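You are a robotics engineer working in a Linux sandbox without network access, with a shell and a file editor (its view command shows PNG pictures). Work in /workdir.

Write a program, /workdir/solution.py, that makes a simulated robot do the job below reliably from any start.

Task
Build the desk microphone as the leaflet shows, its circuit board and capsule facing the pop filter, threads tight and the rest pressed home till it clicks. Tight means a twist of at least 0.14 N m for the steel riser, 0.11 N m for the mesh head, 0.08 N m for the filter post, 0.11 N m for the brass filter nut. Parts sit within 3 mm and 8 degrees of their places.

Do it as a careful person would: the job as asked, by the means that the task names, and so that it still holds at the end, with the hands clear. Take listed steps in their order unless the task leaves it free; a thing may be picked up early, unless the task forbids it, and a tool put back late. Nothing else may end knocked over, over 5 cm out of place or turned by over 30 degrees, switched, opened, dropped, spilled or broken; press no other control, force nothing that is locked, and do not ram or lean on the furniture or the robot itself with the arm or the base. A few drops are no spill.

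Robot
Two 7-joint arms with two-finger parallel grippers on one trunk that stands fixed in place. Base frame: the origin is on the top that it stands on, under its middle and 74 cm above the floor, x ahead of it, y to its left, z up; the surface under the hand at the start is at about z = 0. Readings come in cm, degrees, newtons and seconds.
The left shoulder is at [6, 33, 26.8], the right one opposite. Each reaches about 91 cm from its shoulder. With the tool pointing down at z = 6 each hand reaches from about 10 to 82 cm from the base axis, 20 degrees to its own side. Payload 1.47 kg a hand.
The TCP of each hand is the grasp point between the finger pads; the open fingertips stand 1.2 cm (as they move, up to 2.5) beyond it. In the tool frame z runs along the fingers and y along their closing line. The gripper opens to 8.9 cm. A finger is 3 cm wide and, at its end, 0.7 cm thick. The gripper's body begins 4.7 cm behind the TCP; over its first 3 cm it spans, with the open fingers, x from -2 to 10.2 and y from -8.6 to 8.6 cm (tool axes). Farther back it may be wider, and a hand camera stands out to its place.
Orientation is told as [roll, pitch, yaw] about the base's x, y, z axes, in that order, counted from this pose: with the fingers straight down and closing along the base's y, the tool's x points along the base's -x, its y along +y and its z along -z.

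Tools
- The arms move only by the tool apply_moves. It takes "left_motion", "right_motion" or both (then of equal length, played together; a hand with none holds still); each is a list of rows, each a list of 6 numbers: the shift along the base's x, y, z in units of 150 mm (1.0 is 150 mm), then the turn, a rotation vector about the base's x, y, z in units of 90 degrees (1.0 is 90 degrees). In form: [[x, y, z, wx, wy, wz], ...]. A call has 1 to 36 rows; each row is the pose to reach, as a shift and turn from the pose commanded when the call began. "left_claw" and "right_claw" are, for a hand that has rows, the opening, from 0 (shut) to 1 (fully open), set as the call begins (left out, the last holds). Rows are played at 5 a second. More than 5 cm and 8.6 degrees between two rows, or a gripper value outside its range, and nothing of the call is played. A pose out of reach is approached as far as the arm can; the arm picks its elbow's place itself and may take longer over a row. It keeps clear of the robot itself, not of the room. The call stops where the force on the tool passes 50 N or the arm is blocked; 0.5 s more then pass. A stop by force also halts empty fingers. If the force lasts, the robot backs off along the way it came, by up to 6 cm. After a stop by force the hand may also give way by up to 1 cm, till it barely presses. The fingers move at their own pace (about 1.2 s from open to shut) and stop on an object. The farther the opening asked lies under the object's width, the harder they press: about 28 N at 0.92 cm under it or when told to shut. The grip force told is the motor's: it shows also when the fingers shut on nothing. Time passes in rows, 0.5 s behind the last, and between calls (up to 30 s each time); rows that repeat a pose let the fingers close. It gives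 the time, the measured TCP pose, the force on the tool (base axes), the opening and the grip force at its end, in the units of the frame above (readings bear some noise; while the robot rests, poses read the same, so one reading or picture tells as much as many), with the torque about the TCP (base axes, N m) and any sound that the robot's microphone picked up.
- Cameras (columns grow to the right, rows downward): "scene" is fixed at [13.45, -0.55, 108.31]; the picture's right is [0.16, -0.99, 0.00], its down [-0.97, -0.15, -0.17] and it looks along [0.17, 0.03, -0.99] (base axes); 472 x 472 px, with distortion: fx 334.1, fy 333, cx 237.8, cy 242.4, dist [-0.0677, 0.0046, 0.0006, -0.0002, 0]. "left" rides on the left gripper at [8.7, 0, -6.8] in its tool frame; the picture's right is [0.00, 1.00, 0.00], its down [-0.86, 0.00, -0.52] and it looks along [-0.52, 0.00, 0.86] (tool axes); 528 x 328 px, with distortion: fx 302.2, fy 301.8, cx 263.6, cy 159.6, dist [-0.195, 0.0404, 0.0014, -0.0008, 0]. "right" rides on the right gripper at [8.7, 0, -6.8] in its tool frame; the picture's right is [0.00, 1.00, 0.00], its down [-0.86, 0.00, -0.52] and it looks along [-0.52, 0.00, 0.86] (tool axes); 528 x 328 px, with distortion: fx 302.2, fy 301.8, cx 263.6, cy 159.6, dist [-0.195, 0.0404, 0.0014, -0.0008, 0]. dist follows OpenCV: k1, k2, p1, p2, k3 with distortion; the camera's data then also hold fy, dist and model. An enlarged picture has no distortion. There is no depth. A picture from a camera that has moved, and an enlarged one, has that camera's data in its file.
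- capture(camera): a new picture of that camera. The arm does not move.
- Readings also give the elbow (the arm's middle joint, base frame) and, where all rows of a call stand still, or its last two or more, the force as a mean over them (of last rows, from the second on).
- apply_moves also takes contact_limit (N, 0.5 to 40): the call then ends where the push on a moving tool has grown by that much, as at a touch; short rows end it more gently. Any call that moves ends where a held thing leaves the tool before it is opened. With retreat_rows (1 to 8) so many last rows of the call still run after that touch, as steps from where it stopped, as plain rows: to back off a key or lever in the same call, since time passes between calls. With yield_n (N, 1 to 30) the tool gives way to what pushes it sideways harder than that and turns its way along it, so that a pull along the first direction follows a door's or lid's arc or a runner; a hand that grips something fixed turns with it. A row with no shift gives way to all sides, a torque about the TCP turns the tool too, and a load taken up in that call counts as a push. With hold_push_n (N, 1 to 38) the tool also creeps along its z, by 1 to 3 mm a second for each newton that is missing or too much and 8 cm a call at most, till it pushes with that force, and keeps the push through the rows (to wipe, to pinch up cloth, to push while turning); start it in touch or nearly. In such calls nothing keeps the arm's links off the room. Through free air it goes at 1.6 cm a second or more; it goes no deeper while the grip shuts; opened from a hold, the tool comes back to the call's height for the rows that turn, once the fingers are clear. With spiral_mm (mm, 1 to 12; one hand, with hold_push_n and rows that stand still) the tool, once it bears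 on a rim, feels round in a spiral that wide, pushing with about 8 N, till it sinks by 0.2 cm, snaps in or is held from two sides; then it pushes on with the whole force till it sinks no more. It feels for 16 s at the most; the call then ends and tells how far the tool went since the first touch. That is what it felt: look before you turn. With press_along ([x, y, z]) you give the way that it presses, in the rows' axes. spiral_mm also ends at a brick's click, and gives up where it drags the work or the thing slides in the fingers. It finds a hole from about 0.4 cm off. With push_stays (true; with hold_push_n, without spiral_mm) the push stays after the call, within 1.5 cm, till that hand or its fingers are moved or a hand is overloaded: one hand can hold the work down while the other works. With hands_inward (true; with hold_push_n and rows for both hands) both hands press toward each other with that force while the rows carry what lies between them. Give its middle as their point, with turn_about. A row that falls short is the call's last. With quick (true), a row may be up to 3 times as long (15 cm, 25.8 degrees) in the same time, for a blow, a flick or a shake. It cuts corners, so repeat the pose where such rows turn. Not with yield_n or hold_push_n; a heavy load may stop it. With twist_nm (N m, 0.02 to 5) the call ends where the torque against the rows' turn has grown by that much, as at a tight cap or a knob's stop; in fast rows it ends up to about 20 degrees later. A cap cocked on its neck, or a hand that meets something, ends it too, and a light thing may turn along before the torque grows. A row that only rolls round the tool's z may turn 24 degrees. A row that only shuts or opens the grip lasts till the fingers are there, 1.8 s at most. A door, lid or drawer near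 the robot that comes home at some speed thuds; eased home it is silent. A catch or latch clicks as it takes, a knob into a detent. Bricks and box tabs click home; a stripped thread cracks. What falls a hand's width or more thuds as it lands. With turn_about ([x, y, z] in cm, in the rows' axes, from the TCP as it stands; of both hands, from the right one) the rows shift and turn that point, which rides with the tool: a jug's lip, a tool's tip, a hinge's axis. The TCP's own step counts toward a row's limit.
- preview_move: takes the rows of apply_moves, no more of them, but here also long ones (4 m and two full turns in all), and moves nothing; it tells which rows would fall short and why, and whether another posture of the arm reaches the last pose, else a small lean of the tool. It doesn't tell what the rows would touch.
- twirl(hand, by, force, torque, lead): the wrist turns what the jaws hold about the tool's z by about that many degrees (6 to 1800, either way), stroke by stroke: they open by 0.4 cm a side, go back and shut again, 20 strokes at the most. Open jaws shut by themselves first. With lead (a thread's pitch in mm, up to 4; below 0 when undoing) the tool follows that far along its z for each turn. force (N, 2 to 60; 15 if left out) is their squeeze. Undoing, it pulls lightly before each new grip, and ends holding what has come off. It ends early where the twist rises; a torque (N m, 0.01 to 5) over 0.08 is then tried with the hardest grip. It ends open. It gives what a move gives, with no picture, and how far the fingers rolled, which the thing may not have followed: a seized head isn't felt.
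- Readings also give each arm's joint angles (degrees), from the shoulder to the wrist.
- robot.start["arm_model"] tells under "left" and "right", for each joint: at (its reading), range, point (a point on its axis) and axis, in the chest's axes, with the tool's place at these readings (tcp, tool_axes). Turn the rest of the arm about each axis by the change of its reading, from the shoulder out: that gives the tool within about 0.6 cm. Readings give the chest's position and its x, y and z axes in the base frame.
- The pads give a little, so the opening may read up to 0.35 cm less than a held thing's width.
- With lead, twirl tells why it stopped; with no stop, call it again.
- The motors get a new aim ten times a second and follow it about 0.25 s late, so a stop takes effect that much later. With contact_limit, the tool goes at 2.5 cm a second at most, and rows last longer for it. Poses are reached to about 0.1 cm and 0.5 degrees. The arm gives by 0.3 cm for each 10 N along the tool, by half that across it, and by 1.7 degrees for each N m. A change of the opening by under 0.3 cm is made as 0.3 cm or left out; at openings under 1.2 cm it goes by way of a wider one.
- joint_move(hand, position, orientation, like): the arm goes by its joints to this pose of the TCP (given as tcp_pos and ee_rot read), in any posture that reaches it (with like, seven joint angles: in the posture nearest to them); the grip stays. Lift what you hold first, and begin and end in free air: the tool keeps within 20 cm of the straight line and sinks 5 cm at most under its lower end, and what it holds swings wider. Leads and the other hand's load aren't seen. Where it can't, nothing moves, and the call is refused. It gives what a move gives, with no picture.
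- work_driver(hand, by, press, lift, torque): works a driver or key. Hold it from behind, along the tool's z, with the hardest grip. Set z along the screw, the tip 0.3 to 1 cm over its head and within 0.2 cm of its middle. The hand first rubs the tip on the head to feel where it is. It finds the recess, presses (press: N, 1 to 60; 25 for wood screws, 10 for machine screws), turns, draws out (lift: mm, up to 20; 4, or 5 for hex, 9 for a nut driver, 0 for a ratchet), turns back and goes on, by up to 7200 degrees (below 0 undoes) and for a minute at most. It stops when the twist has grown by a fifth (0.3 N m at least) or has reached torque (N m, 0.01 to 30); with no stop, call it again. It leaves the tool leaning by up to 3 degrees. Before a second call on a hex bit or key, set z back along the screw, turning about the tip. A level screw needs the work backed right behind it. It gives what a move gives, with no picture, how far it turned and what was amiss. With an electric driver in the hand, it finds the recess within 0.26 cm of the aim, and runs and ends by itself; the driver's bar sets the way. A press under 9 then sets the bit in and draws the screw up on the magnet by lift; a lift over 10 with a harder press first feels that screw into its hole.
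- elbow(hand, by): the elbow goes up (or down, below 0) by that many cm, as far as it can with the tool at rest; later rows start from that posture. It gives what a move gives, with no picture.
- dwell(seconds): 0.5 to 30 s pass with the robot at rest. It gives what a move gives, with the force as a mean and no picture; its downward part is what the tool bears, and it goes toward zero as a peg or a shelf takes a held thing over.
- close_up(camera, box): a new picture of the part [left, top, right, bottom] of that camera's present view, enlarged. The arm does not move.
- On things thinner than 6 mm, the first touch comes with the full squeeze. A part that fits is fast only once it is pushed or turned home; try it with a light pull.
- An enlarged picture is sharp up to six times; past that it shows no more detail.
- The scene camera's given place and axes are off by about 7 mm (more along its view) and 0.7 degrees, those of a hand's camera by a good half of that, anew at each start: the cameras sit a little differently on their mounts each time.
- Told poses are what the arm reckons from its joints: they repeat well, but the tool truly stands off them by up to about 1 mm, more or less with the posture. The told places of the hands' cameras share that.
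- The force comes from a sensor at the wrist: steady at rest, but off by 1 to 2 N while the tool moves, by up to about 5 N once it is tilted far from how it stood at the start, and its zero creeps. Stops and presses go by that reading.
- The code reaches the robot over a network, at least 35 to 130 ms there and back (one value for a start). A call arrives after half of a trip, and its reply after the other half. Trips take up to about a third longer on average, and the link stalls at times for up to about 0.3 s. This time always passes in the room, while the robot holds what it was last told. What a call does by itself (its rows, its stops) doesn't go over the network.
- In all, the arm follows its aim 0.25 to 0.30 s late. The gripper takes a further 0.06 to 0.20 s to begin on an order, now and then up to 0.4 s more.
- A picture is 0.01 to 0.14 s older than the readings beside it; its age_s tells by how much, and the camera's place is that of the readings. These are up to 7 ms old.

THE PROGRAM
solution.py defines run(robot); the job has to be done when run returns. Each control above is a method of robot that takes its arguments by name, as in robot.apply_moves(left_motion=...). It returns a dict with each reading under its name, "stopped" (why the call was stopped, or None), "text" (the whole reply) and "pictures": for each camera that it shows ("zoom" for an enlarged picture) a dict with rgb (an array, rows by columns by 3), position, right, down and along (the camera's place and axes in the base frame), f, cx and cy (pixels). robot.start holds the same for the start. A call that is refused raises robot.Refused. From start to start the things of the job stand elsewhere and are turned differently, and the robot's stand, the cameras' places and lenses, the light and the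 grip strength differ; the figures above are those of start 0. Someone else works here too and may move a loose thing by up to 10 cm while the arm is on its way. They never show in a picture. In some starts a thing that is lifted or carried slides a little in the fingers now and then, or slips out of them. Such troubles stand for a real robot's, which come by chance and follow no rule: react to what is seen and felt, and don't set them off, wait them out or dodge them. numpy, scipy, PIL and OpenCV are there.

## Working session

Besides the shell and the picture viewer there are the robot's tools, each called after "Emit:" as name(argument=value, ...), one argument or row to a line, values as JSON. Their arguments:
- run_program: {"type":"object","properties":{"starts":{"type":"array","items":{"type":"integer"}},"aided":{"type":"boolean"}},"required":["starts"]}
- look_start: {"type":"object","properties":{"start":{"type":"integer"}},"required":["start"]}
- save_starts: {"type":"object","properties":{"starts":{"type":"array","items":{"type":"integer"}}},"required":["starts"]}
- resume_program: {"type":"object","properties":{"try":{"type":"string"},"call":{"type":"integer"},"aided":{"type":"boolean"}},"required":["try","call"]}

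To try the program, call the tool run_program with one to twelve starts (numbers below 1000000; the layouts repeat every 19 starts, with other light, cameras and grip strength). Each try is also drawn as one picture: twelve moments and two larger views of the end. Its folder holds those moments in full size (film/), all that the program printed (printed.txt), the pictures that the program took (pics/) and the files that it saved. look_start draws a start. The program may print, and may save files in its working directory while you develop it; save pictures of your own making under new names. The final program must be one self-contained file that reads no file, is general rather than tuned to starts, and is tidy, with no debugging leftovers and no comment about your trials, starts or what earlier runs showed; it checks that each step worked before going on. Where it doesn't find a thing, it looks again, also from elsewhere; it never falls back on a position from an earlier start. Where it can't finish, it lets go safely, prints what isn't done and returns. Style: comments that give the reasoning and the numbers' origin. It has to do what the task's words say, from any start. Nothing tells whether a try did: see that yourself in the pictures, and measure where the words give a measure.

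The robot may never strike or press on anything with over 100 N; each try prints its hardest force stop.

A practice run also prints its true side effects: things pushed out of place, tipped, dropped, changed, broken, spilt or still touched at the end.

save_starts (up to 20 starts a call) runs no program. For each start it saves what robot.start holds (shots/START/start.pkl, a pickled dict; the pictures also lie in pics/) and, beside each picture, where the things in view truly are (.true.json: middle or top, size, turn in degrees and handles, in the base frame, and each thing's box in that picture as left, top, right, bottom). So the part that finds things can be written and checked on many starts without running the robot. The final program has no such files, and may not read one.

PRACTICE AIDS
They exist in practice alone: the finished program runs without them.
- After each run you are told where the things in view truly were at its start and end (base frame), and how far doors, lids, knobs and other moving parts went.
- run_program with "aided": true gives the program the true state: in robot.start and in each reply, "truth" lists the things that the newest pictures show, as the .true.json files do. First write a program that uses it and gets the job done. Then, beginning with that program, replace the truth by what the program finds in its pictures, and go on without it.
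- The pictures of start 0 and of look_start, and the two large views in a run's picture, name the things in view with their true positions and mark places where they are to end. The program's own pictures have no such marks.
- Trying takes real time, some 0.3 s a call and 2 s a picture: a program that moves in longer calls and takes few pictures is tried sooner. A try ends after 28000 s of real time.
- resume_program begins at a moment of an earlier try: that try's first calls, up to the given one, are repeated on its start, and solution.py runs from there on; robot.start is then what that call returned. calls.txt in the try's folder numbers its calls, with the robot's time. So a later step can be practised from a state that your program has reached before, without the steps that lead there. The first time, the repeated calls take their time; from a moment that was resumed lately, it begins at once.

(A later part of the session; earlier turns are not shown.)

```bash
cd /workdir && ls && wc -l src/*.py && cat src/a_geom.py src/b_shapes.py src/c_parts.py
```

```text
cams0.pkl
dev.py
dims.pkl
exp_base.py
exp_common.py
exp_common2.py
explore1.py
explore2.py
f1.py
f2.py
lastlog.sh
lib0.py
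m1.py
m2.py
m3.py
m4.py
m5.py
m6.py
m7.py
meas.py
mk.sh
mont.py
pics
r.py
r1.py
runs
s1.py
shots
solution.py
src
start0
   73 src/a_geom.py
  138 src/b_shapes.py
   97 src/c_parts.py
  191 src/d_view.py
   54 src/e_arm.py
  130 src/f_find.py
   47 src/g_lens.py
  730 total
import cv2
import numpy as np
from scipy.optimize import linear_sum_assignment
from scipy.spatial.transform import Rotation

# ======================================================================================
# Geometry. Lengths are in cm and angles in degrees; a pose is a 4 x 4 matrix.
# ======================================================================================
X, Y, Z = np.eye(3)
TOOL_DOWN = np.diag([-1.0, 1.0, -1.0])      # the tool's axes at [roll, pitch, yaw] = 0


def unit(v):
    v = np.asarray(v, float)
    return v / (np.linalg.norm(v, axis=-1, keepdims=True) + 1e-12)


def wrap(angle, period=360.0):
    return (angle + period / 2) % period - period / 2


def heading(v):
    return np.degrees(np.arctan2(v[1], v[0]))


def level(angle):
    """The level unit vector with this heading."""
    return np.array([np.cos(np.radians(angle)), np.sin(np.radians(angle)), 0.0])


def rot(axis, angle=1.0):
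    """The turn by angle about a unit axis; or by a rotation vector if angle is left out."""
    return cv2.Rodrigues(np.radians(np.asarray(axis, float) * angle))[0]


def rotvec(R):
    return Rotation.from_matrix(R[:3, :3]).as_rotvec(degrees=True)


def angle_between(a, b):
    return np.degrees(np.arccos(np.clip(unit(a) @ unit(b), -1, 1)))


def pose(p=(0, 0, 0), R=None):
    T = np.eye(4)
    T[:3, 3] = p
    if R is not None:
        T[:3, :3] = R
    return T


def inv(T):
    return pose(-T[:3, :3].T @ T[:3, 3], T[:3, :3].T)


def apply(T, points):
    return np.asarray(points, float) @ T[:3, :3].T + T[:3, 3]


def shifted(T, by):
    return pose(T[:3, 3] + by, T[:3, :3])


def turned(T, R, about):
    """The pose T after the turn R about a point."""
    return pose(about + R @ (T[:3, 3] - about), R @ T[:3, :3])


def align(a, b):
    """The smallest turn that takes direction a to direction b."""
    return rot(unit(np.cross(a, b)), angle_between(a, b))


# ======================================================================================
# Shapes. A part is a list of simple solids; each can tell which edges a camera would
# see on it, and whether a point lies inside it.
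# ======================================================================================
SKIN = 0.025    # a line of sight may graze a solid this deep, so that it doesn't hide its own edges


class Lathe:
    """A solid of revolution about z, given by its outline of (radius, height) corners."""

    def __init__(self, outline, place=None, unseen=()):
        self.outline = np.array(outline, float)
        self.place = pose() if place is None else place
        self.unseen = unseen        # corners that make no clean edge in a picture
        self.low = self.outline[:, 1].min() - 0.1
        cells = np.round((self.outline - [0, self.low]) / SKIN).astype(np.int32)
        cells[cells[:, 0] == 0, 0] = -3
        section = np.zeros(tuple(cells.max(0)[::-1] + 4), np.uint8)
        cv2.fillPoly(section, [cells], 1)
        self.section = cv2.erode(section, np.ones((3, 3), np.uint8)).astype(bool)
        rims = self.corners().reshape(len(self.outline), -1, 3)
        self.pieces = np.concatenate([rims, np.roll(rims, -1, 0)], 1)     # convex, and together the whole
        self.pieces = self.pieces[np.diff(self.outline[:, 1], append=self.outline[0, 1]) > 0]

    def contains(self, p):
        col = (np.hypot(p[..., 0], p[..., 1]) / SKIN + 0.5).astype(int)
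        row = ((p[..., 2] - self.low) / SKIN + 0.5).astype(int)
        return self.section[np.clip(row, 0, len(self.section) - 1),
                            np.minimum(col, self.section.shape[1] - 1)]

    def distance(self, p):
        side = np.roll(self.outline, -1, 0) - self.outline
        to = np.stack([np.hypot(p[:, 0], p[:, 1]), p[:, 2]], 1)[:, None] - self.outline
        share = np.clip((to * side).sum(2) / (side * side).sum(1), 0, 1)
        return np.linalg.norm(to - share[..., None] * side, axis=2).min(1) * ~self.contains(p)

    def corners(self):
        a = np.linspace(0, 2 * np.pi, 24, endpoint=False)
        return np.vstack([np.c_[r * np.cos(a), r * np.sin(a), 0 * a + z] for r, z in self.outline])

    def edges(self, eye, gap):
        """Points and directions of the rims, and of the flanks' contours as seen from eye."""
        found = []
        for i, (r, z) in enumerate(self.outline):
            if r > 0 and i not in self.unseen:
                a = np.linspace(0, 2 * np.pi, max(20, int(2 * np.pi * r / gap)), endpoint=False)
                found.append((np.c_[r * np.cos(a), r * np.sin(a), 0 * a + z],
                              np.c_[-np.sin(a), np.cos(a), 0 * a]))
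            r2, z2 = self.outline[(i + 1) % len(self.outline)]
            if abs(z2 - z) > 0.25 and r > 0 and r2 > 0:
                c = (r + (r2 - r) / (z2 - z) * (eye[2] - z)) / (np.hypot(eye[0], eye[1]) + 1e-9)
                for side in (-1, 1) if abs(c) < 1 else ():
                    out = level(heading(eye) + side * np.degrees(np.arccos(c)))
                    found.append(line_points(out * r + Z * z, out * r2 + Z * z2, gap))
        return found


class Prism:
    """A convex outline (anticlockwise) drawn out along z from low to high."""

    def __init__(self, outline, low, high, place=None):
        self.outline, self.low, self.high = np.array(outline, float), low, high
        self.place = pose() if place is None else place
        self.along = unit(np.roll(self.outline, -1, 0) - self.outline)
        self.normals = self.along[:, ::-1] * [1, -1]
        self.reach = (self.normals * self.outline).sum(1) - SKIN
        self.pieces = self.corners()[None]

    def contains(self, p):
        inside = (p[..., 2] > self.low + SKIN) & (p[..., 2] < self.high - SKIN)
        inside[inside] = (p[inside][:, :2] @ self.normals.T < self.reach).all(1)
        return inside

    def distance(self, p):
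        aside = (p[:, :2] @ self.normals.T - self.reach).max(1) - SKIN
        above = np.maximum(self.low - p[:, 2], p[:, 2] - self.high)
        return np.hypot(np.maximum(aside, 0), np.maximum(above, 0))

    def corners(self):
        return np.array([[*c, z] for c in self.outline for z in (self.low, self.high)])

    def edges(self, eye, gap):
        found = []
        for i, a in enumerate(self.outline):
            b = self.outline[(i + 1) % len(self.outline)]
            found += [line_points([*a, z], [*b, z], gap) for z in (self.low, self.high)]
            if self.along[i] @ self.along[i - 1] < 0.5:
                found.append(line_points([*a, self.low], [*a, self.high], gap))
        return found


def line_points(a, b, gap):
    a, b = np.array(a, float), np.array(b, float)
    n = max(1, int(np.linalg.norm(b - a) / gap))
    return a + np.outer((np.arange(n) + 0.5) / n, b - a), np.tile(unit(b - a), (n, 1))


def box(x, y, z, place=None):
    return Prism([(x[0], y[0]), (x[1], y[0]), (x[1], y[1]), (x[0], y[1])], *z, place)


def rounded(circles):
    """The outline that a band takes round these (x, y, radius) circles."""
    a = np.linspace(0, 2 * np.pi, 48, endpoint=False)
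    points = np.vstack([np.c_[x + r * np.cos(a), y + r * np.sin(a)] for x, y, r in circles])
    return cv2.convexHull(points.astype(np.float32))[:, 0].astype(float)


def placed(solids, T):
    """The solids of a part at the pose T, as (solid, pose) pairs."""
    return [(s, T @ s.place) for s in solids]


def hidden(points, eye, bodies, depth=9.0):
    """Which points have one of the bodies between them and the eye (within depth of them)."""
    steps = np.r_[np.arange(0.07, 1.0, 0.07), np.arange(1.0, depth, 0.15)]
    sight = unit(eye - points)
    out = np.zeros(len(points), bool)
    for solid, T in bodies:
        open_ = np.flatnonzero(~out)
        start, way = apply(inv(T), points[open_]), sight[open_] @ T[:3, :3]
        out[open_] = solid.contains(start[:, None] + way[:, None] * steps[:, None]).any(1)
    return out


def visible_edges(solids, T, eye, gap, others=()):
    """Points and directions of the edges that are seen from eye on a part at the pose T."""
    points, ways = [], []
    bodies = placed(solids, T)
    for solid, S in bodies:
        for p, d in solid.edges(apply(inv(S), eye), gap):
            points.append(apply(S, p))
            ways.append(d @ S[:3, :3].T)
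    points, ways = np.vstack(points), np.vstack(ways)
    seen = ~hidden(points, eye, bodies + list(others))
    return points[seen], ways[seen]


# ======================================================================================
# The kit. All sizes were measured in enlarged pictures of the parts. A part's z is its
# axis as built in, and its origin is the middle of its underside.
# ======================================================================================
POST_XY = (7.8, 5.62)       # the small stud, from the big one, in the foot's axes
FACING_X = rot(Y, 90)       # lays a disc's axis along x

SOLIDS = {
    'foot': [Prism(rounded([(-3.5, -2.8, 2.7), (7.5, -3.0, 2.5), (8.0, 5.5, 2.0), (-3.1, 2.8, 3.1)]),
                   0.35, 1.4),
             Lathe([(0, 1.4), (0.5, 1.5), (0.5, 2.6), (0.4, 2.7), (0, 2.7)], unseen=(1, 2)),
             Lathe([(0, 1.4), (0.3, 1.5), (0.3, 2.32), (0.23, 2.4), (0, 2.4)], pose([*POST_XY, 0]),
                   unseen=(1, 2))],
    'riser': [Lathe([(0.6, 0), (1.1, 0), (1.1, 4), (0.6, 4), (0.6, 4.85), (0.45, 5), (0, 5), (0, 1.3),
                     (0.5, 1.3), (0.5, 0.1)], unseen=(8, 9))],
    'mount': [Lathe([(0, 0), (2.89, 0), (2.89, 1.48), (2.6, 1.48), (2.3, 1.0), (2.3, 2.49), (1.98, 2.49),
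                     (1.98, 1.6), (0, 1.6)], unseen=(4,))],
    'frame': [Lathe([(0, 0), (1.8, 0), (1.95, 0.15), (1.95, 2), (1.7, 2), (1.7, 2.35), (1.57, 2.5), (0, 2.5)]),
              box((-0.4, 0.4), (1.1, 1.58), (2.5, 6.6)), box((-0.4, 0.4), (-1.58, -1.1), (2.5, 6.6))],
    'board': [box((-0.08, 0.08), (-1.3, 1.3), (0, 4)), box((-0.79, 0.79), (-0.79, 0.79), (0, 0.7)),
              box((-0.34, 0.34), (-0.59, 0.59), (2.35, 3.7))],
    'sleeve': [Lathe([(1.73, 0), (2.04, 0), (2.04, 5), (1.73, 5)])],
    'deck': [Lathe([(0, 0), (1.7, 0), (1.7, 0.4), (2, 0.4), (2, 0.7), (1.65, 0.7), (1.65, 1.83), (1.5, 2),
                    (0.3, 2), (0.3, 2.7), (0.22, 2.8), (0, 2.8)], unseen=(2, 8, 9))],
    'capsule': [Lathe([(0.39, 0), (0.9, 0), (0.9, 0.91), (0, 0.91), (0, 0.8), (0.31, 0.8), (0.31, 0.1)],
                      unseen=(5, 6)),
                Lathe([(0, -0.46), (1.28, -0.46), (1.37, -0.37), (1.37, 0.37), (1.28, 0.46), (0, 0.46)],
                      pose([0, 0, 2.45], FACING_X))],
    'ring': [Lathe([(1.69, 0), (2.1, 0), (2.1, 0.6), (1.69, 0.6)])],
    'head': [Lathe([(1.72, 0), (2.03, 0), (2.03, 0.91), (2.03, 4.79), (1.93, 5.19), (1.34, 5.5), (0, 5.5),
                    (0, 5.1), (1.72, 4.9)], unseen=(8,))],
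    'post': [Lathe([(0, 0), (1.38, 0), (1.38, 1.05), (0.65, 1.05), (0.65, 12.15), (0.25, 12.15), (0.25, 14.33),
                    (0.18, 14.4), (0, 14.4)], unseen=(6,))],
    'filter': [box((-1.09, 1.09), (-7.8, 1.1), (0, 1)),
               Lathe([(0, -0.05), (2.8, -0.05), (2.8, -0.3), (3.33, -0.3), (3.33, 0.3), (2.8, 0.3), (2.8, 0.05),
                      (0, 0.05)], pose([0, -5.62, 4.38], FACING_X)),
               Lathe([(0.3, 0.9), (0.31, 0.9), (0.31, 1)], unseen=(0, 1))],
    'nut': [Lathe([(0.27, 0), (0.8, 0), (0.8, 0.37), (1.04, 0.37), (1.04, 1.4), (0.27, 1.4)], unseen=(2,))],
}
ORDER = list(SOLIDS)        # as the leaflet's steps 1 to 13

# Parts that aren't round, with the turns about their own z in which they can lie.
ROLLS = {'foot': (), 'frame': range(0, 180, 30), 'board': (0, 90), 'capsule': (0,), 'filter': (0, 180)}
PERIOD = {'frame': 180, 'board': 180, 'capsule': 180}       # these look the same after half a turn
EITHER_END = ('sleeve', 'ring')                             # plain tubes: either end may be up

# A coloured part's hue (see Colours), and the least share of its outline that shows it.
HUES = {'mount': ('red', 0.01), 'board': ('green', 0.15), 'sleeve': ('blue', 0.15), 'deck': ('orange', 0.2),
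        'capsule': ('yellow', 0.03), 'ring': ('red', 0.12), 'nut': ('yellow', 0.1)}


class Part:
    """A part of the kit: its shape, the ways in which it can rest, and where it was last seen."""

    def __init__(self, name):
        self.name, self.solids = name, SOLIDS[name]
        self.T = None           # its pose; None while it is missing
        self.built = False
        self.corners = np.vstack([apply(s.place, s.corners()) for s in self.solids])
        low, high = self.corners.min(0), self.corners.max(0)
        self.middle, self.size, self.height = (low + high) / 2, np.linalg.norm(high - low), high[2]
        grid = np.mgrid[tuple(slice(a + 0.01, b, 0.12) for a, b in zip(low, high))].reshape(3, -1).T
        filled = grid[np.any([s.contains(apply(inv(s.place), grid)) for s in self.solids], 0)]
        self.balance = filled.mean(0)
        # Points all over it, 0.5 cm apart, stand for it when the hand's room is checked.
        self.cloud = filled[np.unique(np.floor(filled / 0.5), axis=0, return_index=True)[1]]
        self.cloud = np.vstack([self.cloud, self.corners[::3]])
        self.rests = [np.eye(3)] + [R for roll in ROLLS.get(name, (0,)) for R in self.rests_at(roll)]

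    def rests_at(self, roll):
        """It can rest on each side of its convex outline that has its balance point above it."""
        turn = rot(Z, roll)
        hull = cv2.convexHull((self.corners @ turn.T)[:, ::2].astype(np.float32))[:, 0]
        balance = (turn @ self.balance)[::2]
        for a, b in zip(hull, np.roll(hull, -1, 0)):
            along = unit(b - a)
            tilt = np.degrees(np.arctan2(along[1], along[0])) % 360
            rise = abs((balance - a) @ (along[::-1] * [1, -1]))
            steady = min((balance - a) @ along, (b - balance) @ along) > 0.17 * rise    # stands a 10 degree tip
            if steady and 5 < tilt < (170 if self.name in EITHER_END else 180.5) and (tilt < 179 or roll == 0):
                yield rot(Y, tilt) @ turn

    def resting(self, R, at):
        """Its pose when it rests, turned by R, with its middle above the point at."""
        p = at - R @ self.middle
        return pose([p[0], p[1], at[2] - (self.corners @ R[2]).min()], R)

    def centre(self, T=None):
        return apply(self.T if T is None else T, self.middle)

    def tilt(self):
        return angle_between(self.T[:3, 2], Z)

    def distance(self, points, T):
        return np.min([s.distance(apply(inv(S), points)) for s, S in placed(self.solids, T)], 0)
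```

```bash
cd /workdir && cat src/d_view.py src/e_arm.py
```

```text
# ======================================================================================
# Pictures, and fitting a known shape to the edges in them.
# ======================================================================================
WIDTH, HEIGHT = 528, 328    # px, of every picture from a hand's camera


class View:
    """A picture with the pose of its camera (x to the right, y down, z along the view)."""

    def __init__(self, picture, camera):
        self.rgb = picture['rgb']
        self.camera, self.eye = camera, camera[:3, 3]
        self.focal = np.array([picture['f'], picture.get('fy', picture['f'])], float)
        self.centre = np.array([picture['cx'], picture['cy']], float)
        self.dist = np.array(picture.get('dist', np.zeros(5)), float)
        # The root evens out the grain, so that an edge counts alike in light and shade.
        self.tone = np.sqrt(cv2.GaussianBlur(self.rgb.astype(np.float32), (0, 0), 1.0) + 4)
        self.blocked = np.zeros((HEIGHT, WIDTH), bool)      # where the hand hides the room
        self.fields = {}

    def project(self, points):
        q = (np.asarray(points, float) - self.eye) @ self.camera[:3, :3]
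        xy = q[..., :2] / np.maximum(q[..., 2:], 0.5)
        if self.dist.any():
            k1, k2, p1, p2, _ = self.dist
            x, y = xy[..., 0], xy[..., 1]
            r2 = np.minimum(x * x + y * y, 2.0)     # the lens model ends just outside the picture
            grow = 1 + k1 * r2 + k2 * r2 * r2 + 2 * p1 * y + 2 * p2 * x
            xy = np.stack([x * grow + p2 * r2, y * grow + p1 * r2], -1)
        return xy * self.focal + self.centre

    def at_height(self, pixel, z):
        """The point at height z that this pixel shows."""
        flat = ((np.asarray(pixel, float) - self.centre) / self.focal).reshape(1, 1, 2)
        ray = self.camera[:3, :3] @ [*cv2.undistortPoints(flat, np.eye(3), self.dist).ravel(), 1]
        return self.eye + ray * (z - self.eye[2]) / min(ray[2], -0.05)

    def scale(self, point):
        """Pixels per cm at that point."""
        return self.focal[0] / max((point - self.eye) @ self.camera[:3, 2], 1.0)

    def shows(self, pixels, margin=3):
        """Which pixels lie in the picture, and not behind the hand."""
        inside = ((pixels >= margin) & (pixels < [WIDTH - 1 - margin, HEIGHT - 1 - margin])).all(-1)
        at = np.clip(pixels + 0.5, 0, [WIDTH - 1, HEIGHT - 1]).astype(int)
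        return inside & ~self.blocked[at[..., 1], at[..., 0]]

    def outline(self, solids, T):
        """The convex patches that a shape at the pose T covers in the picture."""
        patches = []
        for solid, S in placed(solids, T):
            patches += list(self.project(apply(S, solid.pieces)))
        return patches

    def cover(self, solids, T, grow=0):
        mask = paint(self.outline(solids, T), (HEIGHT, WIDTH))
        return (cv2.dilate(mask, disc(grow)) if grow else mask) > 0

    def normals(self, points, ways):
        """The pixels of edge points, and the directions across their edges."""
        pixels = self.project(points)
        return pixels, unit(self.project(points + 0.01 * ways) - pixels)[:, ::-1] * [1, -1]

    def nearest_edges(self, pixels, across, reach):
        """For each point: how far across its edge the best edge of the picture lies, and how clear it is."""
        steps = np.arange(-reach - 1, reach + 1.01, 0.5)
        lines = pixels[:, None] + across[:, None] * steps[:, None]
        profile = 0
        for aside in (-2, 0, 2):    # the mean along the edge calms the grain
            at = (lines + aside * (across[:, ::-1] * [1, -1])[:, None]).astype(np.float32)
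            profile = profile + cv2.remap(self.tone, at, None, cv2.INTER_LINEAR, None, cv2.BORDER_REPLICATE) / 3
        slope = np.linalg.norm(profile[:, 2:] - profile[:, :-2], axis=2)
        before, here, after, steps = slope[:, :-2], slope[:, 1:-1], slope[:, 2:], steps[2:-2]
        merit = (here >= before) * (here >= after) * here / (here + FAINT) * np.exp(-(steps / reach) ** 2)
        best = np.arange(len(merit)), merit.argmax(1)
        a, b, c = before[best], here[best], after[best]
        offset = steps[best[1]] + 0.5 * np.clip(0.5 * (a - c) / (a - 2 * b + c - 1e-9), -1, 1)
        return offset, b * b / (b * b + FAINT ** 2) * (merit[best] > 0)

    def edge_field(self, blur):
        """The edges' directions as complex numbers of twice their angle, up to 1 long. Texture and
        grain point all ways and so cancel out; an edge counts the same whichever side is the brighter."""
        if blur not in self.fields:
            soft = cv2.GaussianBlur(self.tone, (0, 0), 0.8)
            du, dv = cv2.Sobel(soft, -1, 1, 0) / 8, cv2.Sobel(soft, -1, 0, 1) / 8
            field = np.dstack([(du * du - dv * dv).sum(2), 2 * (du * dv).sum(2)])
            field /= (du * du + dv * dv).sum(2)[..., None] + (0.6 * FAINT) ** 2
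            crest = cv2.Canny((du * 1000).astype(np.int16), (dv * 1000).astype(np.int16), 30, 50, L2gradient=True)
            field[self.blocked | (crest == 0)] = 0
            field = cv2.GaussianBlur(field, (0, 0), blur) * np.float32(2.3 * blur)     # 1 again on a clean edge
            field /= np.maximum(np.linalg.norm(field, axis=2, keepdims=True), 1)
            field = cv2.copyMakeBorder(field, 1, 1, 1, 1, cv2.BORDER_CONSTANT, value=0)
            self.fields[blur] = field.view(np.complex64)[..., 0]
        return self.fields[blur]

    def support(self, pixels, across, blur):
        """How well the picture bears out an edge at each of these points, from -1 to 1."""
        u, v = np.moveaxis(np.clip(pixels + 1.5, 0, [WIDTH + 1, HEIGHT + 1]).astype(np.int16), -1, 0)
        return (self.edge_field(blur)[v, u] * (across[..., 0] - 1j * across[..., 1]).astype(np.complex64) ** 2).real


FAINT = 0.25    # a slope of View.tone per pixel, some three times that of the grain


def disc(radius):
    return cv2.getStructuringElement(cv2.MORPH_ELLIPSE, (2 * int(radius) + 1,) * 2)


def paint(patches, shape):
    mask = np.zeros(shape, np.uint8)
    for patch in patches:
        corners = np.clip(patch * 8, -2e5, 2e5).astype(np.int32)
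        cv2.fillConvexPoly(mask, cv2.convexHull(corners), 1, cv2.LINE_8, 3)
    return mask


def freedom(shifts=(), turns=(), shift=0.01, turn=0.1):
    """How unsure a pose is, as a covariance: by shift (cm) and turn (degrees) in all ways,
    and more along or about the given vectors, whose lengths tell by how much."""
    C = np.diag([shift ** 2] * 3 + [turn ** 2] * 3)
    for v in shifts:
        C[:3, :3] += np.outer(v, v)
    for v in turns:
        C[3:, 3:] += np.outer(v, v)
    return C


def settle(sight, T, plane, reach, axis=Z, swing=0):
    """The pose near T at which a shape's edges are best borne out by one picture. All shifts within
    reach along the plane's two vectors are tried, with all turns within swing about the axis."""
    view, edges = sight
    points, ways = edges(T)
    seen = np.flatnonzero(view.shows(view.project(points), -20))
    if len(seen) < 8:
        return T
    seen = seen[::max(1, len(seen) // 120)]
    points, ways, middle = points[seen], ways[seen], points[seen].mean(0)
    step = max(2.0 / view.scale(middle), reach / 10)
    line = np.arange(-int(reach / step), int(reach / step) + 1) * step
    grid = np.stack(np.meshgrid(line, line), -1).reshape(-1, 2)
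    grid = grid[np.hypot(*grid.T) <= reach + step / 2]
    shifts = (view.project(middle + grid @ np.array(plane)) - view.project(middle)).astype(np.float32)
    count = int(np.radians(swing) * np.linalg.norm(points - middle, axis=1).max() / (1.5 * step))
    best = -np.inf, T
    for angle in np.linspace(-swing, swing, 2 * count + 1) if count else [0]:
        R = rot(axis, angle)
        pixels, across = view.normals(middle + (points - middle) @ R.T, ways @ R.T)
        merit = view.support(pixels.astype(np.float32) + shifts[:, None], across, 1.8).mean(1)
        merit -= 0.03 * ((grid ** 2).sum(1) / reach ** 2 + (angle / max(swing, 1)) ** 2)    # of equals, the nearest
        if merit.max() > best[0]:
            best = merit.max(), shifted(turned(T, R, middle), grid[merit.argmax()] @ np.array(plane))
    return best[1]


def fit_edges(sights, T, unsure, reach=0.15):
    """Moves the pose T so that a shape's edges fall on those in the pictures.

    sights: (view, edges) pairs, where edges(T) gives the points and directions to be seen.
    reach: how far off (cm) the edges may be at first. Returns the pose, and how well the
    pictures bear out its edges (0 for a wrong pose, 0.5 to 1 for a right one).
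    """
    stiffness, moved, support = np.linalg.inv(unsure), np.zeros(6), []
    for k, reach in enumerate(np.minimum(reach, [1, 0.12, 0.08, 0.06, 0.04, 0.04])):
        if k % 3 == 0:
            drawn, drawn_at = [edges(T) for _, edges in sights], inv(T)
        rows, misses, weights, support = [], [], [], []
        for (view, _), (points, ways) in zip(sights, drawn):
            points, ways = apply(T @ drawn_at, points), ways @ (T @ drawn_at)[:3, :3].T
            seen = view.shows(view.project(points))
            if seen.sum() < 8:
                continue
            points, (pixels, across) = points[seen], view.normals(points[seen], ways[seen])
            scale = view.scale(points.mean(0))
            near = max(reach * scale, 2.0)
            offset, clear = view.nearest_edges(pixels, across, near)
            clear *= np.clip(view.support(pixels + across * offset[:, None], across, 1.0), 0, 1)
            support.append(view.support(pixels, across, 1.0))
            pull = np.stack([((view.project(points + 0.01 * e) - pixels) * across).sum(1) for e in np.eye(3)], 1) * 100
            rows.append(np.c_[pull, np.radians(np.cross(points - T[:3, 3], pull))] / scale)
            misses.append(offset / scale)
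            # The errors of a picture's points go together; they count as 20 readings of 0.02 cm each.
            weights.append(clear / (1 + (offset / (0.4 * near)) ** 2) * 20 / len(points) / max(0.02, reach / 3) ** 2)
        if not rows:
            return T, 0.0
        J, miss, weight = np.vstack(rows), np.concatenate(misses), np.concatenate(weights)
        step = np.linalg.solve(J.T @ (J * weight[:, None]) + stiffness, J.T @ (weight * miss) - stiffness @ moved)
        moved += step
        T = pose(T[:3, 3] + step[:3], rot(step[3:]) @ T[:3, :3])
    return T, float(np.concatenate(support).mean())


# ======================================================================================
# The arms: kinematics from the robot's own model, and the hand's outline as spheres.
# ======================================================================================
FULL_OPENING = 8.9


def tip_reach(opening):
    """How far the fingertips stand beyond the TCP (found by touching the bench with them)."""
    return float(np.interp(opening, [0, 1, 2, 3, 4, 5, 7, 8.9], [2.42, 2.46, 2.49, 2.47, 2.38, 2.26, 1.82, 1.17]))


class Chain:
    """One arm's kinematics."""

    def __init__(self, model, chest):
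        self.at = np.array(model['at'], float)
        self.limits = np.array(model['range'], float)
        self.points = apply(chest, model['point'])
        self.axes = unit(np.array(model['axis']) @ chest[:3, :3].T)
        self.tool = chest @ pose(model['tcp'], Rotation.from_matrix(np.array(model['tool_axes']).T).as_matrix())
        self.shoulder = self.points[1]

    def forward(self, q):
        """The joints' points and axes, and the tool's pose, at the joint angles q."""
        R, t = np.eye(3), np.zeros(3)
        points, axes = np.empty((7, 3)), np.empty((7, 3))
        for i in range(7):
            points[i], axes[i] = R @ self.points[i] + t, R @ self.axes[i]
            R = R @ rot(self.axes[i], q[i] - self.at[i])
            t = points[i] - R @ self.points[i]
        return points, axes, pose(t, R) @ self.tool

    def solve(self, goal, q, upright=0.0, steps=30):
        """Joint angles near q that reach the goal, or None. upright pulls the elbow upward."""
        q = np.array(q, float)
        lever = 20.0    # cm: weighs a turn against a shift
        for _ in range(steps):
            points, axes, T = self.forward(q)
            turn = np.radians(rotvec(goal[:3, :3] @ T[:3, :3].T))
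            miss = np.r_[goal[:3, 3] - T[:3, 3], lever * turn]
            J = np.vstack([np.cross(axes, T[:3, 3] - points).T, lever * axes.T])
            solver = J.T @ np.linalg.inv(J @ J.T + np.eye(6))
            wish = np.zeros(7)
            wish[2] = -np.radians(q[2]) * upright
            step = np.degrees(solver @ miss + wish - solver @ (J @ wish))
            if np.linalg.norm(miss) < 0.05 and np.abs(step).max() < 1:
                return q
            q = q + step * min(1.0, 25 / np.abs(step).max())
        return q if np.linalg.norm(miss) < 0.3 else None

    def margin(self, q):
        return min((q - self.limits[:, 0]).min(), (self.limits[:, 1] - q).min())
```

```bash
cd /workdir && cat src/f_find.py src/g_lens.py
```

```text
# ======================================================================================
# Telling the parts from the bench, and from each other.
# ======================================================================================
BENCH_TINT = np.array([-0.42, -0.19])   # the blue mat's log(R/B) and log(G/B) under white light


def tint_of(rgb, blur):
    logs = np.log(cv2.GaussianBlur(rgb.astype(np.float32), (0, 0), blur) + 6)
    return logs[..., :2] - logs[..., 2:]


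def colour_cast(view):
    """By how much this camera and the light shift all colours; the mat fills most of a wide picture."""
    tint = tint_of(view.rgb, 3)[view.rgb[..., 2] > 60]
    return np.median(tint[tint[:, 0] < np.percentile(tint[:, 0], 10) + 0.2], 0) - BENCH_TINT


class Colours:
    """What a picture's pixels show, at about the given number of pixels per cm."""

    def __init__(self, view, cast, scale, shrink=1.0):
        self.shrink = shrink
        rgb, blocked = (cv2.resize(a, None, fx=shrink, fy=shrink, interpolation=cv2.INTER_AREA)
                        for a in (view.rgb, view.blocked.astype(np.uint8)))
        tint = tint_of(rgb, 0.8) - cast
        strength, hue = np.linalg.norm(tint, axis=2), np.degrees(np.arctan2(tint[..., 1], tint[..., 0])) % 360
        vivid = (strength > 0.35) & (blocked == 0)
        self.hues = {'red': vivid & ((hue < 16) | (hue > 320)), 'orange': vivid & (hue > 14) & (hue < 35),
                     'yellow': vivid & (hue > 33) & (hue < 65), 'green': vivid & (hue > 80) & (hue < 175),
                     'blue': vivid & (hue > 195) & (hue < 230) & (strength > 0.72)}
        # The bench is a wide stretch that is blue and without edges. Shade keeps its tint.
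        off = np.linalg.norm(tint - BENCH_TINT, axis=2)
        light = np.log(cv2.GaussianBlur(rgb.astype(np.float32).mean(2), (0, 0), 1.0) + 10)
        smooth = np.hypot(cv2.Sobel(light, -1, 1, 0), cv2.Sobel(light, -1, 0, 1)) / 8 < 0.04
        plain = ((off < 0.24) & smooth & (blocked == 0)).astype(np.uint8)
        _, labels, stats, _ = cv2.connectedComponentsWithStats(plain, connectivity=4)
        wide = stats[:, cv2.CC_STAT_AREA] > 14 * scale ** 2      # more than fits inside the ring
        wide[0] = False
        self.bench = wide[labels] | ((cv2.dilate(wide[labels].astype(np.uint8), disc(1)) > 0) & (off < 0.24))
        # Evidence of a thing, from -1 to 1. Sharp shadows and mirrored blue say next to nothing.
        usual = np.median(light[self.bench]) if self.bench.any() else 0
        sure = np.maximum((off - 0.12) / 0.15, (light - usual - 0.2) / 0.15)
        shade = np.clip((usual - light - 0.15) / 0.5, 0, 0.7)
        self.evidence = np.where(self.bench, shade - 1, np.clip(sure, 0.25, 1)).astype(np.float32) * (blocked == 0)

    def place(self, patches):
        return [(patch + 0.5) * self.shrink - 0.5 for patch in patches]

    def suits(self, name, mask):
        """Whether the pixels under the mask have the colours of that part."""
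        shares = {hue: where[mask].mean() for hue, where in self.hues.items()}
        hue, least = HUES.get(name, (None, 0))
        foreign = sum(share for other, share in shares.items() if other not in (hue, 'blue'))
        return shares.get(hue, 0) >= least and foreign < (0.25 if hue is None else 0.2 + shares[hue])


def stencil(patches, shape, rim):
    """1 inside a shape and -0.5 in a rim around it: a thing must fill it and end with it."""
    inside = paint(patches, shape)
    return (1.5 * inside - 0.5 * cv2.dilate(inside, disc(rim))).astype(np.float32)


def guesses(part, view, colours, at, spread):
    """Poses within spread of the point at whose outlines match the picture best."""
    scale = view.scale(at) * colours.shrink
    rim, slack = max(2, round(0.35 * scale)), int(spread * scale) + 1
    border = int(part.size * scale * 1.5) + slack + rim
    evidence = cv2.copyMakeBorder(colours.evidence, *[border] * 4, cv2.BORDER_CONSTANT, value=0)
    found = []
    for k, rest in enumerate(part.rests):
        upright = abs(rest[2, 2]) > 0.999
        span = PERIOD.get(part.name, 360 * (part.name in ROLLS)) if upright else 360
        for yaw in np.arange(0, span or 1, 10 if part.size > 9 else 15):
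            R = rot(Z, yaw) @ rest
            rise = part.centre(part.resting(R, at))[2]
            below = view.at_height(view.project(at), rise) * [1, 1, 0] + Z * at[2]
            T = part.resting(R, below)
            patches = colours.place(view.outline(part.solids, T))
            low = np.floor(np.vstack(patches).min(0)).astype(int) - rim - 1
            size = np.ceil(np.vstack(patches).max(0)).astype(int) + rim + 2 - low
            (left, top), (right, bottom) = low + border - slack, low + size + border + slack
            if min(left, top) < 0 or right > evidence.shape[1] or bottom > evidence.shape[0]:
                continue
            shape = stencil([patch - low for patch in patches], size[::-1], rim)
            _, merit, _, best = cv2.minMaxLoc(cv2.matchTemplate(evidence[top:bottom, left:right], shape, cv2.TM_CCORR))
            middle = part.centre(T)
            move = view.at_height(view.project(middle) + (np.array(best) - slack) / colours.shrink, middle[2]) - middle
            found.append((merit, merit / np.abs(shape).sum(), k, yaw, shifted(T, move)))
    found.sort(key=lambda guess: -guess[0])
    kept = []
    for merit, share, k, yaw, T in found:
        if share > 0.25 and merit > 0.7 * found[0][0] and len(kept) < 8 \
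                and all(k != k2 or abs(wrap(yaw - yaw2)) > 25 for k2, yaw2, _ in kept) \
                and sum(k == k2 for k2, _, _ in kept) < 4:
            kept.append((k, yaw, T))
    return [T for _, _, T in kept]


def edges_of(solids, view, others=()):
    """What fit_edges needs to draw a shape for this view, with a point for every five pixels."""
    return view, lambda T: visible_edges(solids, T, view.eye, max(0.08, 5 / view.scale(T[:3, 3])), others)


def on_bench(part, T):
    """The ways in which a resting part can differ from the pose T."""
    lying = abs(T[2, 2]) < 0.999
    turns = [15 * Z * (lying or part.name in ROLLS), 15 * T[:3, 2] * (lying and part.name == 'frame')]
    return freedom([X, Y, 0.08 * Z], turns, turn=0.3)


def recognise(parts, view, cast, at, spread):
    """The (merit, part, pose) of every reading of what this picture shows near the point at."""
    readings = []
    shrink = min(1.0, (7 if min(part.size for part in parts) < 16 else 3) / view.scale(at))
    colours = Colours(view, cast, view.scale(at) * shrink, shrink)
    for part in parts:
        for T in guesses(part, view, colours, at, spread):
            if not colours.suits(part.name, paint(colours.place(view.outline(part.solids, T)), colours.bench.shape) > 0):
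                continue
            sight = edges_of(part.solids, view)
            T = settle(sight, T, (X, Y), 0.7, Z, 20 * (part.name in ROLLS or abs(T[2, 2]) < 0.999))
            T, support = fit_edges([sight], T, on_bench(part, T))
            inside = paint(colours.place(view.outline(part.solids, T)), colours.bench.shape)
            rim = cv2.dilate(inside, disc(3)) > cv2.dilate(inside, disc(1))
            if inside.any() and rim.any():
                apart = (colours.evidence[inside > 0].mean() - colours.evidence[rim].mean()) / 2
                readings.append((support + apart, part, T, support, apart))
    return sorted(readings, key=lambda reading: -reading[0])


# ======================================================================================
# The hand as its own camera sees it. The camera sits on its mount up to 1 cm and 0.7
# degrees off its told place, so the true place is worked out from the fingers' outlines.
# ======================================================================================
TOLD_MOUNT = pose([8.645, 0, -6.74], rot(Y, -31.27) @ rot(Z, 90))     # the told camera, in the tool's axes

# Straight stretches of one finger's outline in the tool's axes, with the jaws wide open and shut.
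FINGER_EDGES = {
    'open': [((1.70, 5.025, 0.05), (1.70, 5.025, 0.70)), ((0.92, 5.708, -2.05), (0.91, 5.708, -0.45)),
             ((1.62, 4.64, 0.907), (1.62, 4.94, 0.907)), ((-0.85, 4.44, 1.076), (1.15, 4.44, 1.089)),
             ((-1.464, 4.44, -1.3), (-1.476, 4.44, 0.5))],
    'shut': [((1.69, 0.585, 1.25), (1.69, 0.585, 1.90)), ((0.91, 1.268, -0.85), (0.90, 1.268, 0.75)),
             ((1.61, 0.2, 2.100), (1.61, 0.5, 2.100)), ((0.90, 0.8, 1.134), (0.90, 1.15, 1.134))],
}


def finger_edges(view, state):
    ends = np.array(FINGER_EDGES[state])
    ends = np.vstack([ends, ends * [1, -1, 1]])
    points = np.vstack([np.linspace(a, b, 14) for a, b in ends])
    ways = np.repeat(unit(ends[:, 1] - ends[:, 0]), 14, 0)
    return view, lambda T: (apply(T, points), ways @ T[:3, :3].T)


def finger_solids(opening):
    """The fingers and their knuckles, as far as they stand in the camera's view."""
    tip, half = tip_reach(opening), opening / 2
    return [box(x, sorted(side * (half + np.array(y))), (tip - z[0], tip - z[1])) for side in (-1, 1)
            for x, y, z in (((-1.6, 1.7), (0, 0.6), (4.0, 0)), ((-0.9, 0.95), (0, 1.3), (5.0, 1.2)),
                            ((-1.6, 1.7), (0, 2.2), (7.0, 3.9)), ((-1.6, 1.7), (0, 4.0), (8.0, 5.5)))]


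def rough_mount(picture):
    """The camera's place in the tool's axes, from a wide picture with the jaws open."""
    sight = finger_edges(View(picture, TOLD_MOUNT), 'open')
    T, _ = max((fit_edges([sight], settle(sight, pose(Z * depth), (X, Y), 1.2), freedom(shift=0.5, turn=0.7))
                for depth in (-0.9, -0.45, 0, 0.45, 0.9)), key=lambda fit: fit[1])
    return inv(T) @ TOLD_MOUNT


def exact_mount(pictures, mount):
    """The same from enlarged (picture, jaws' state) pairs, and how well they bear it out."""
    sights = [finger_edges(View(picture, mount), state) for picture, state in pictures]
    T, support = fit_edges(sights, pose(), freedom(shift=0.5, turn=2.0))
    return inv(T) @ mount, support
```

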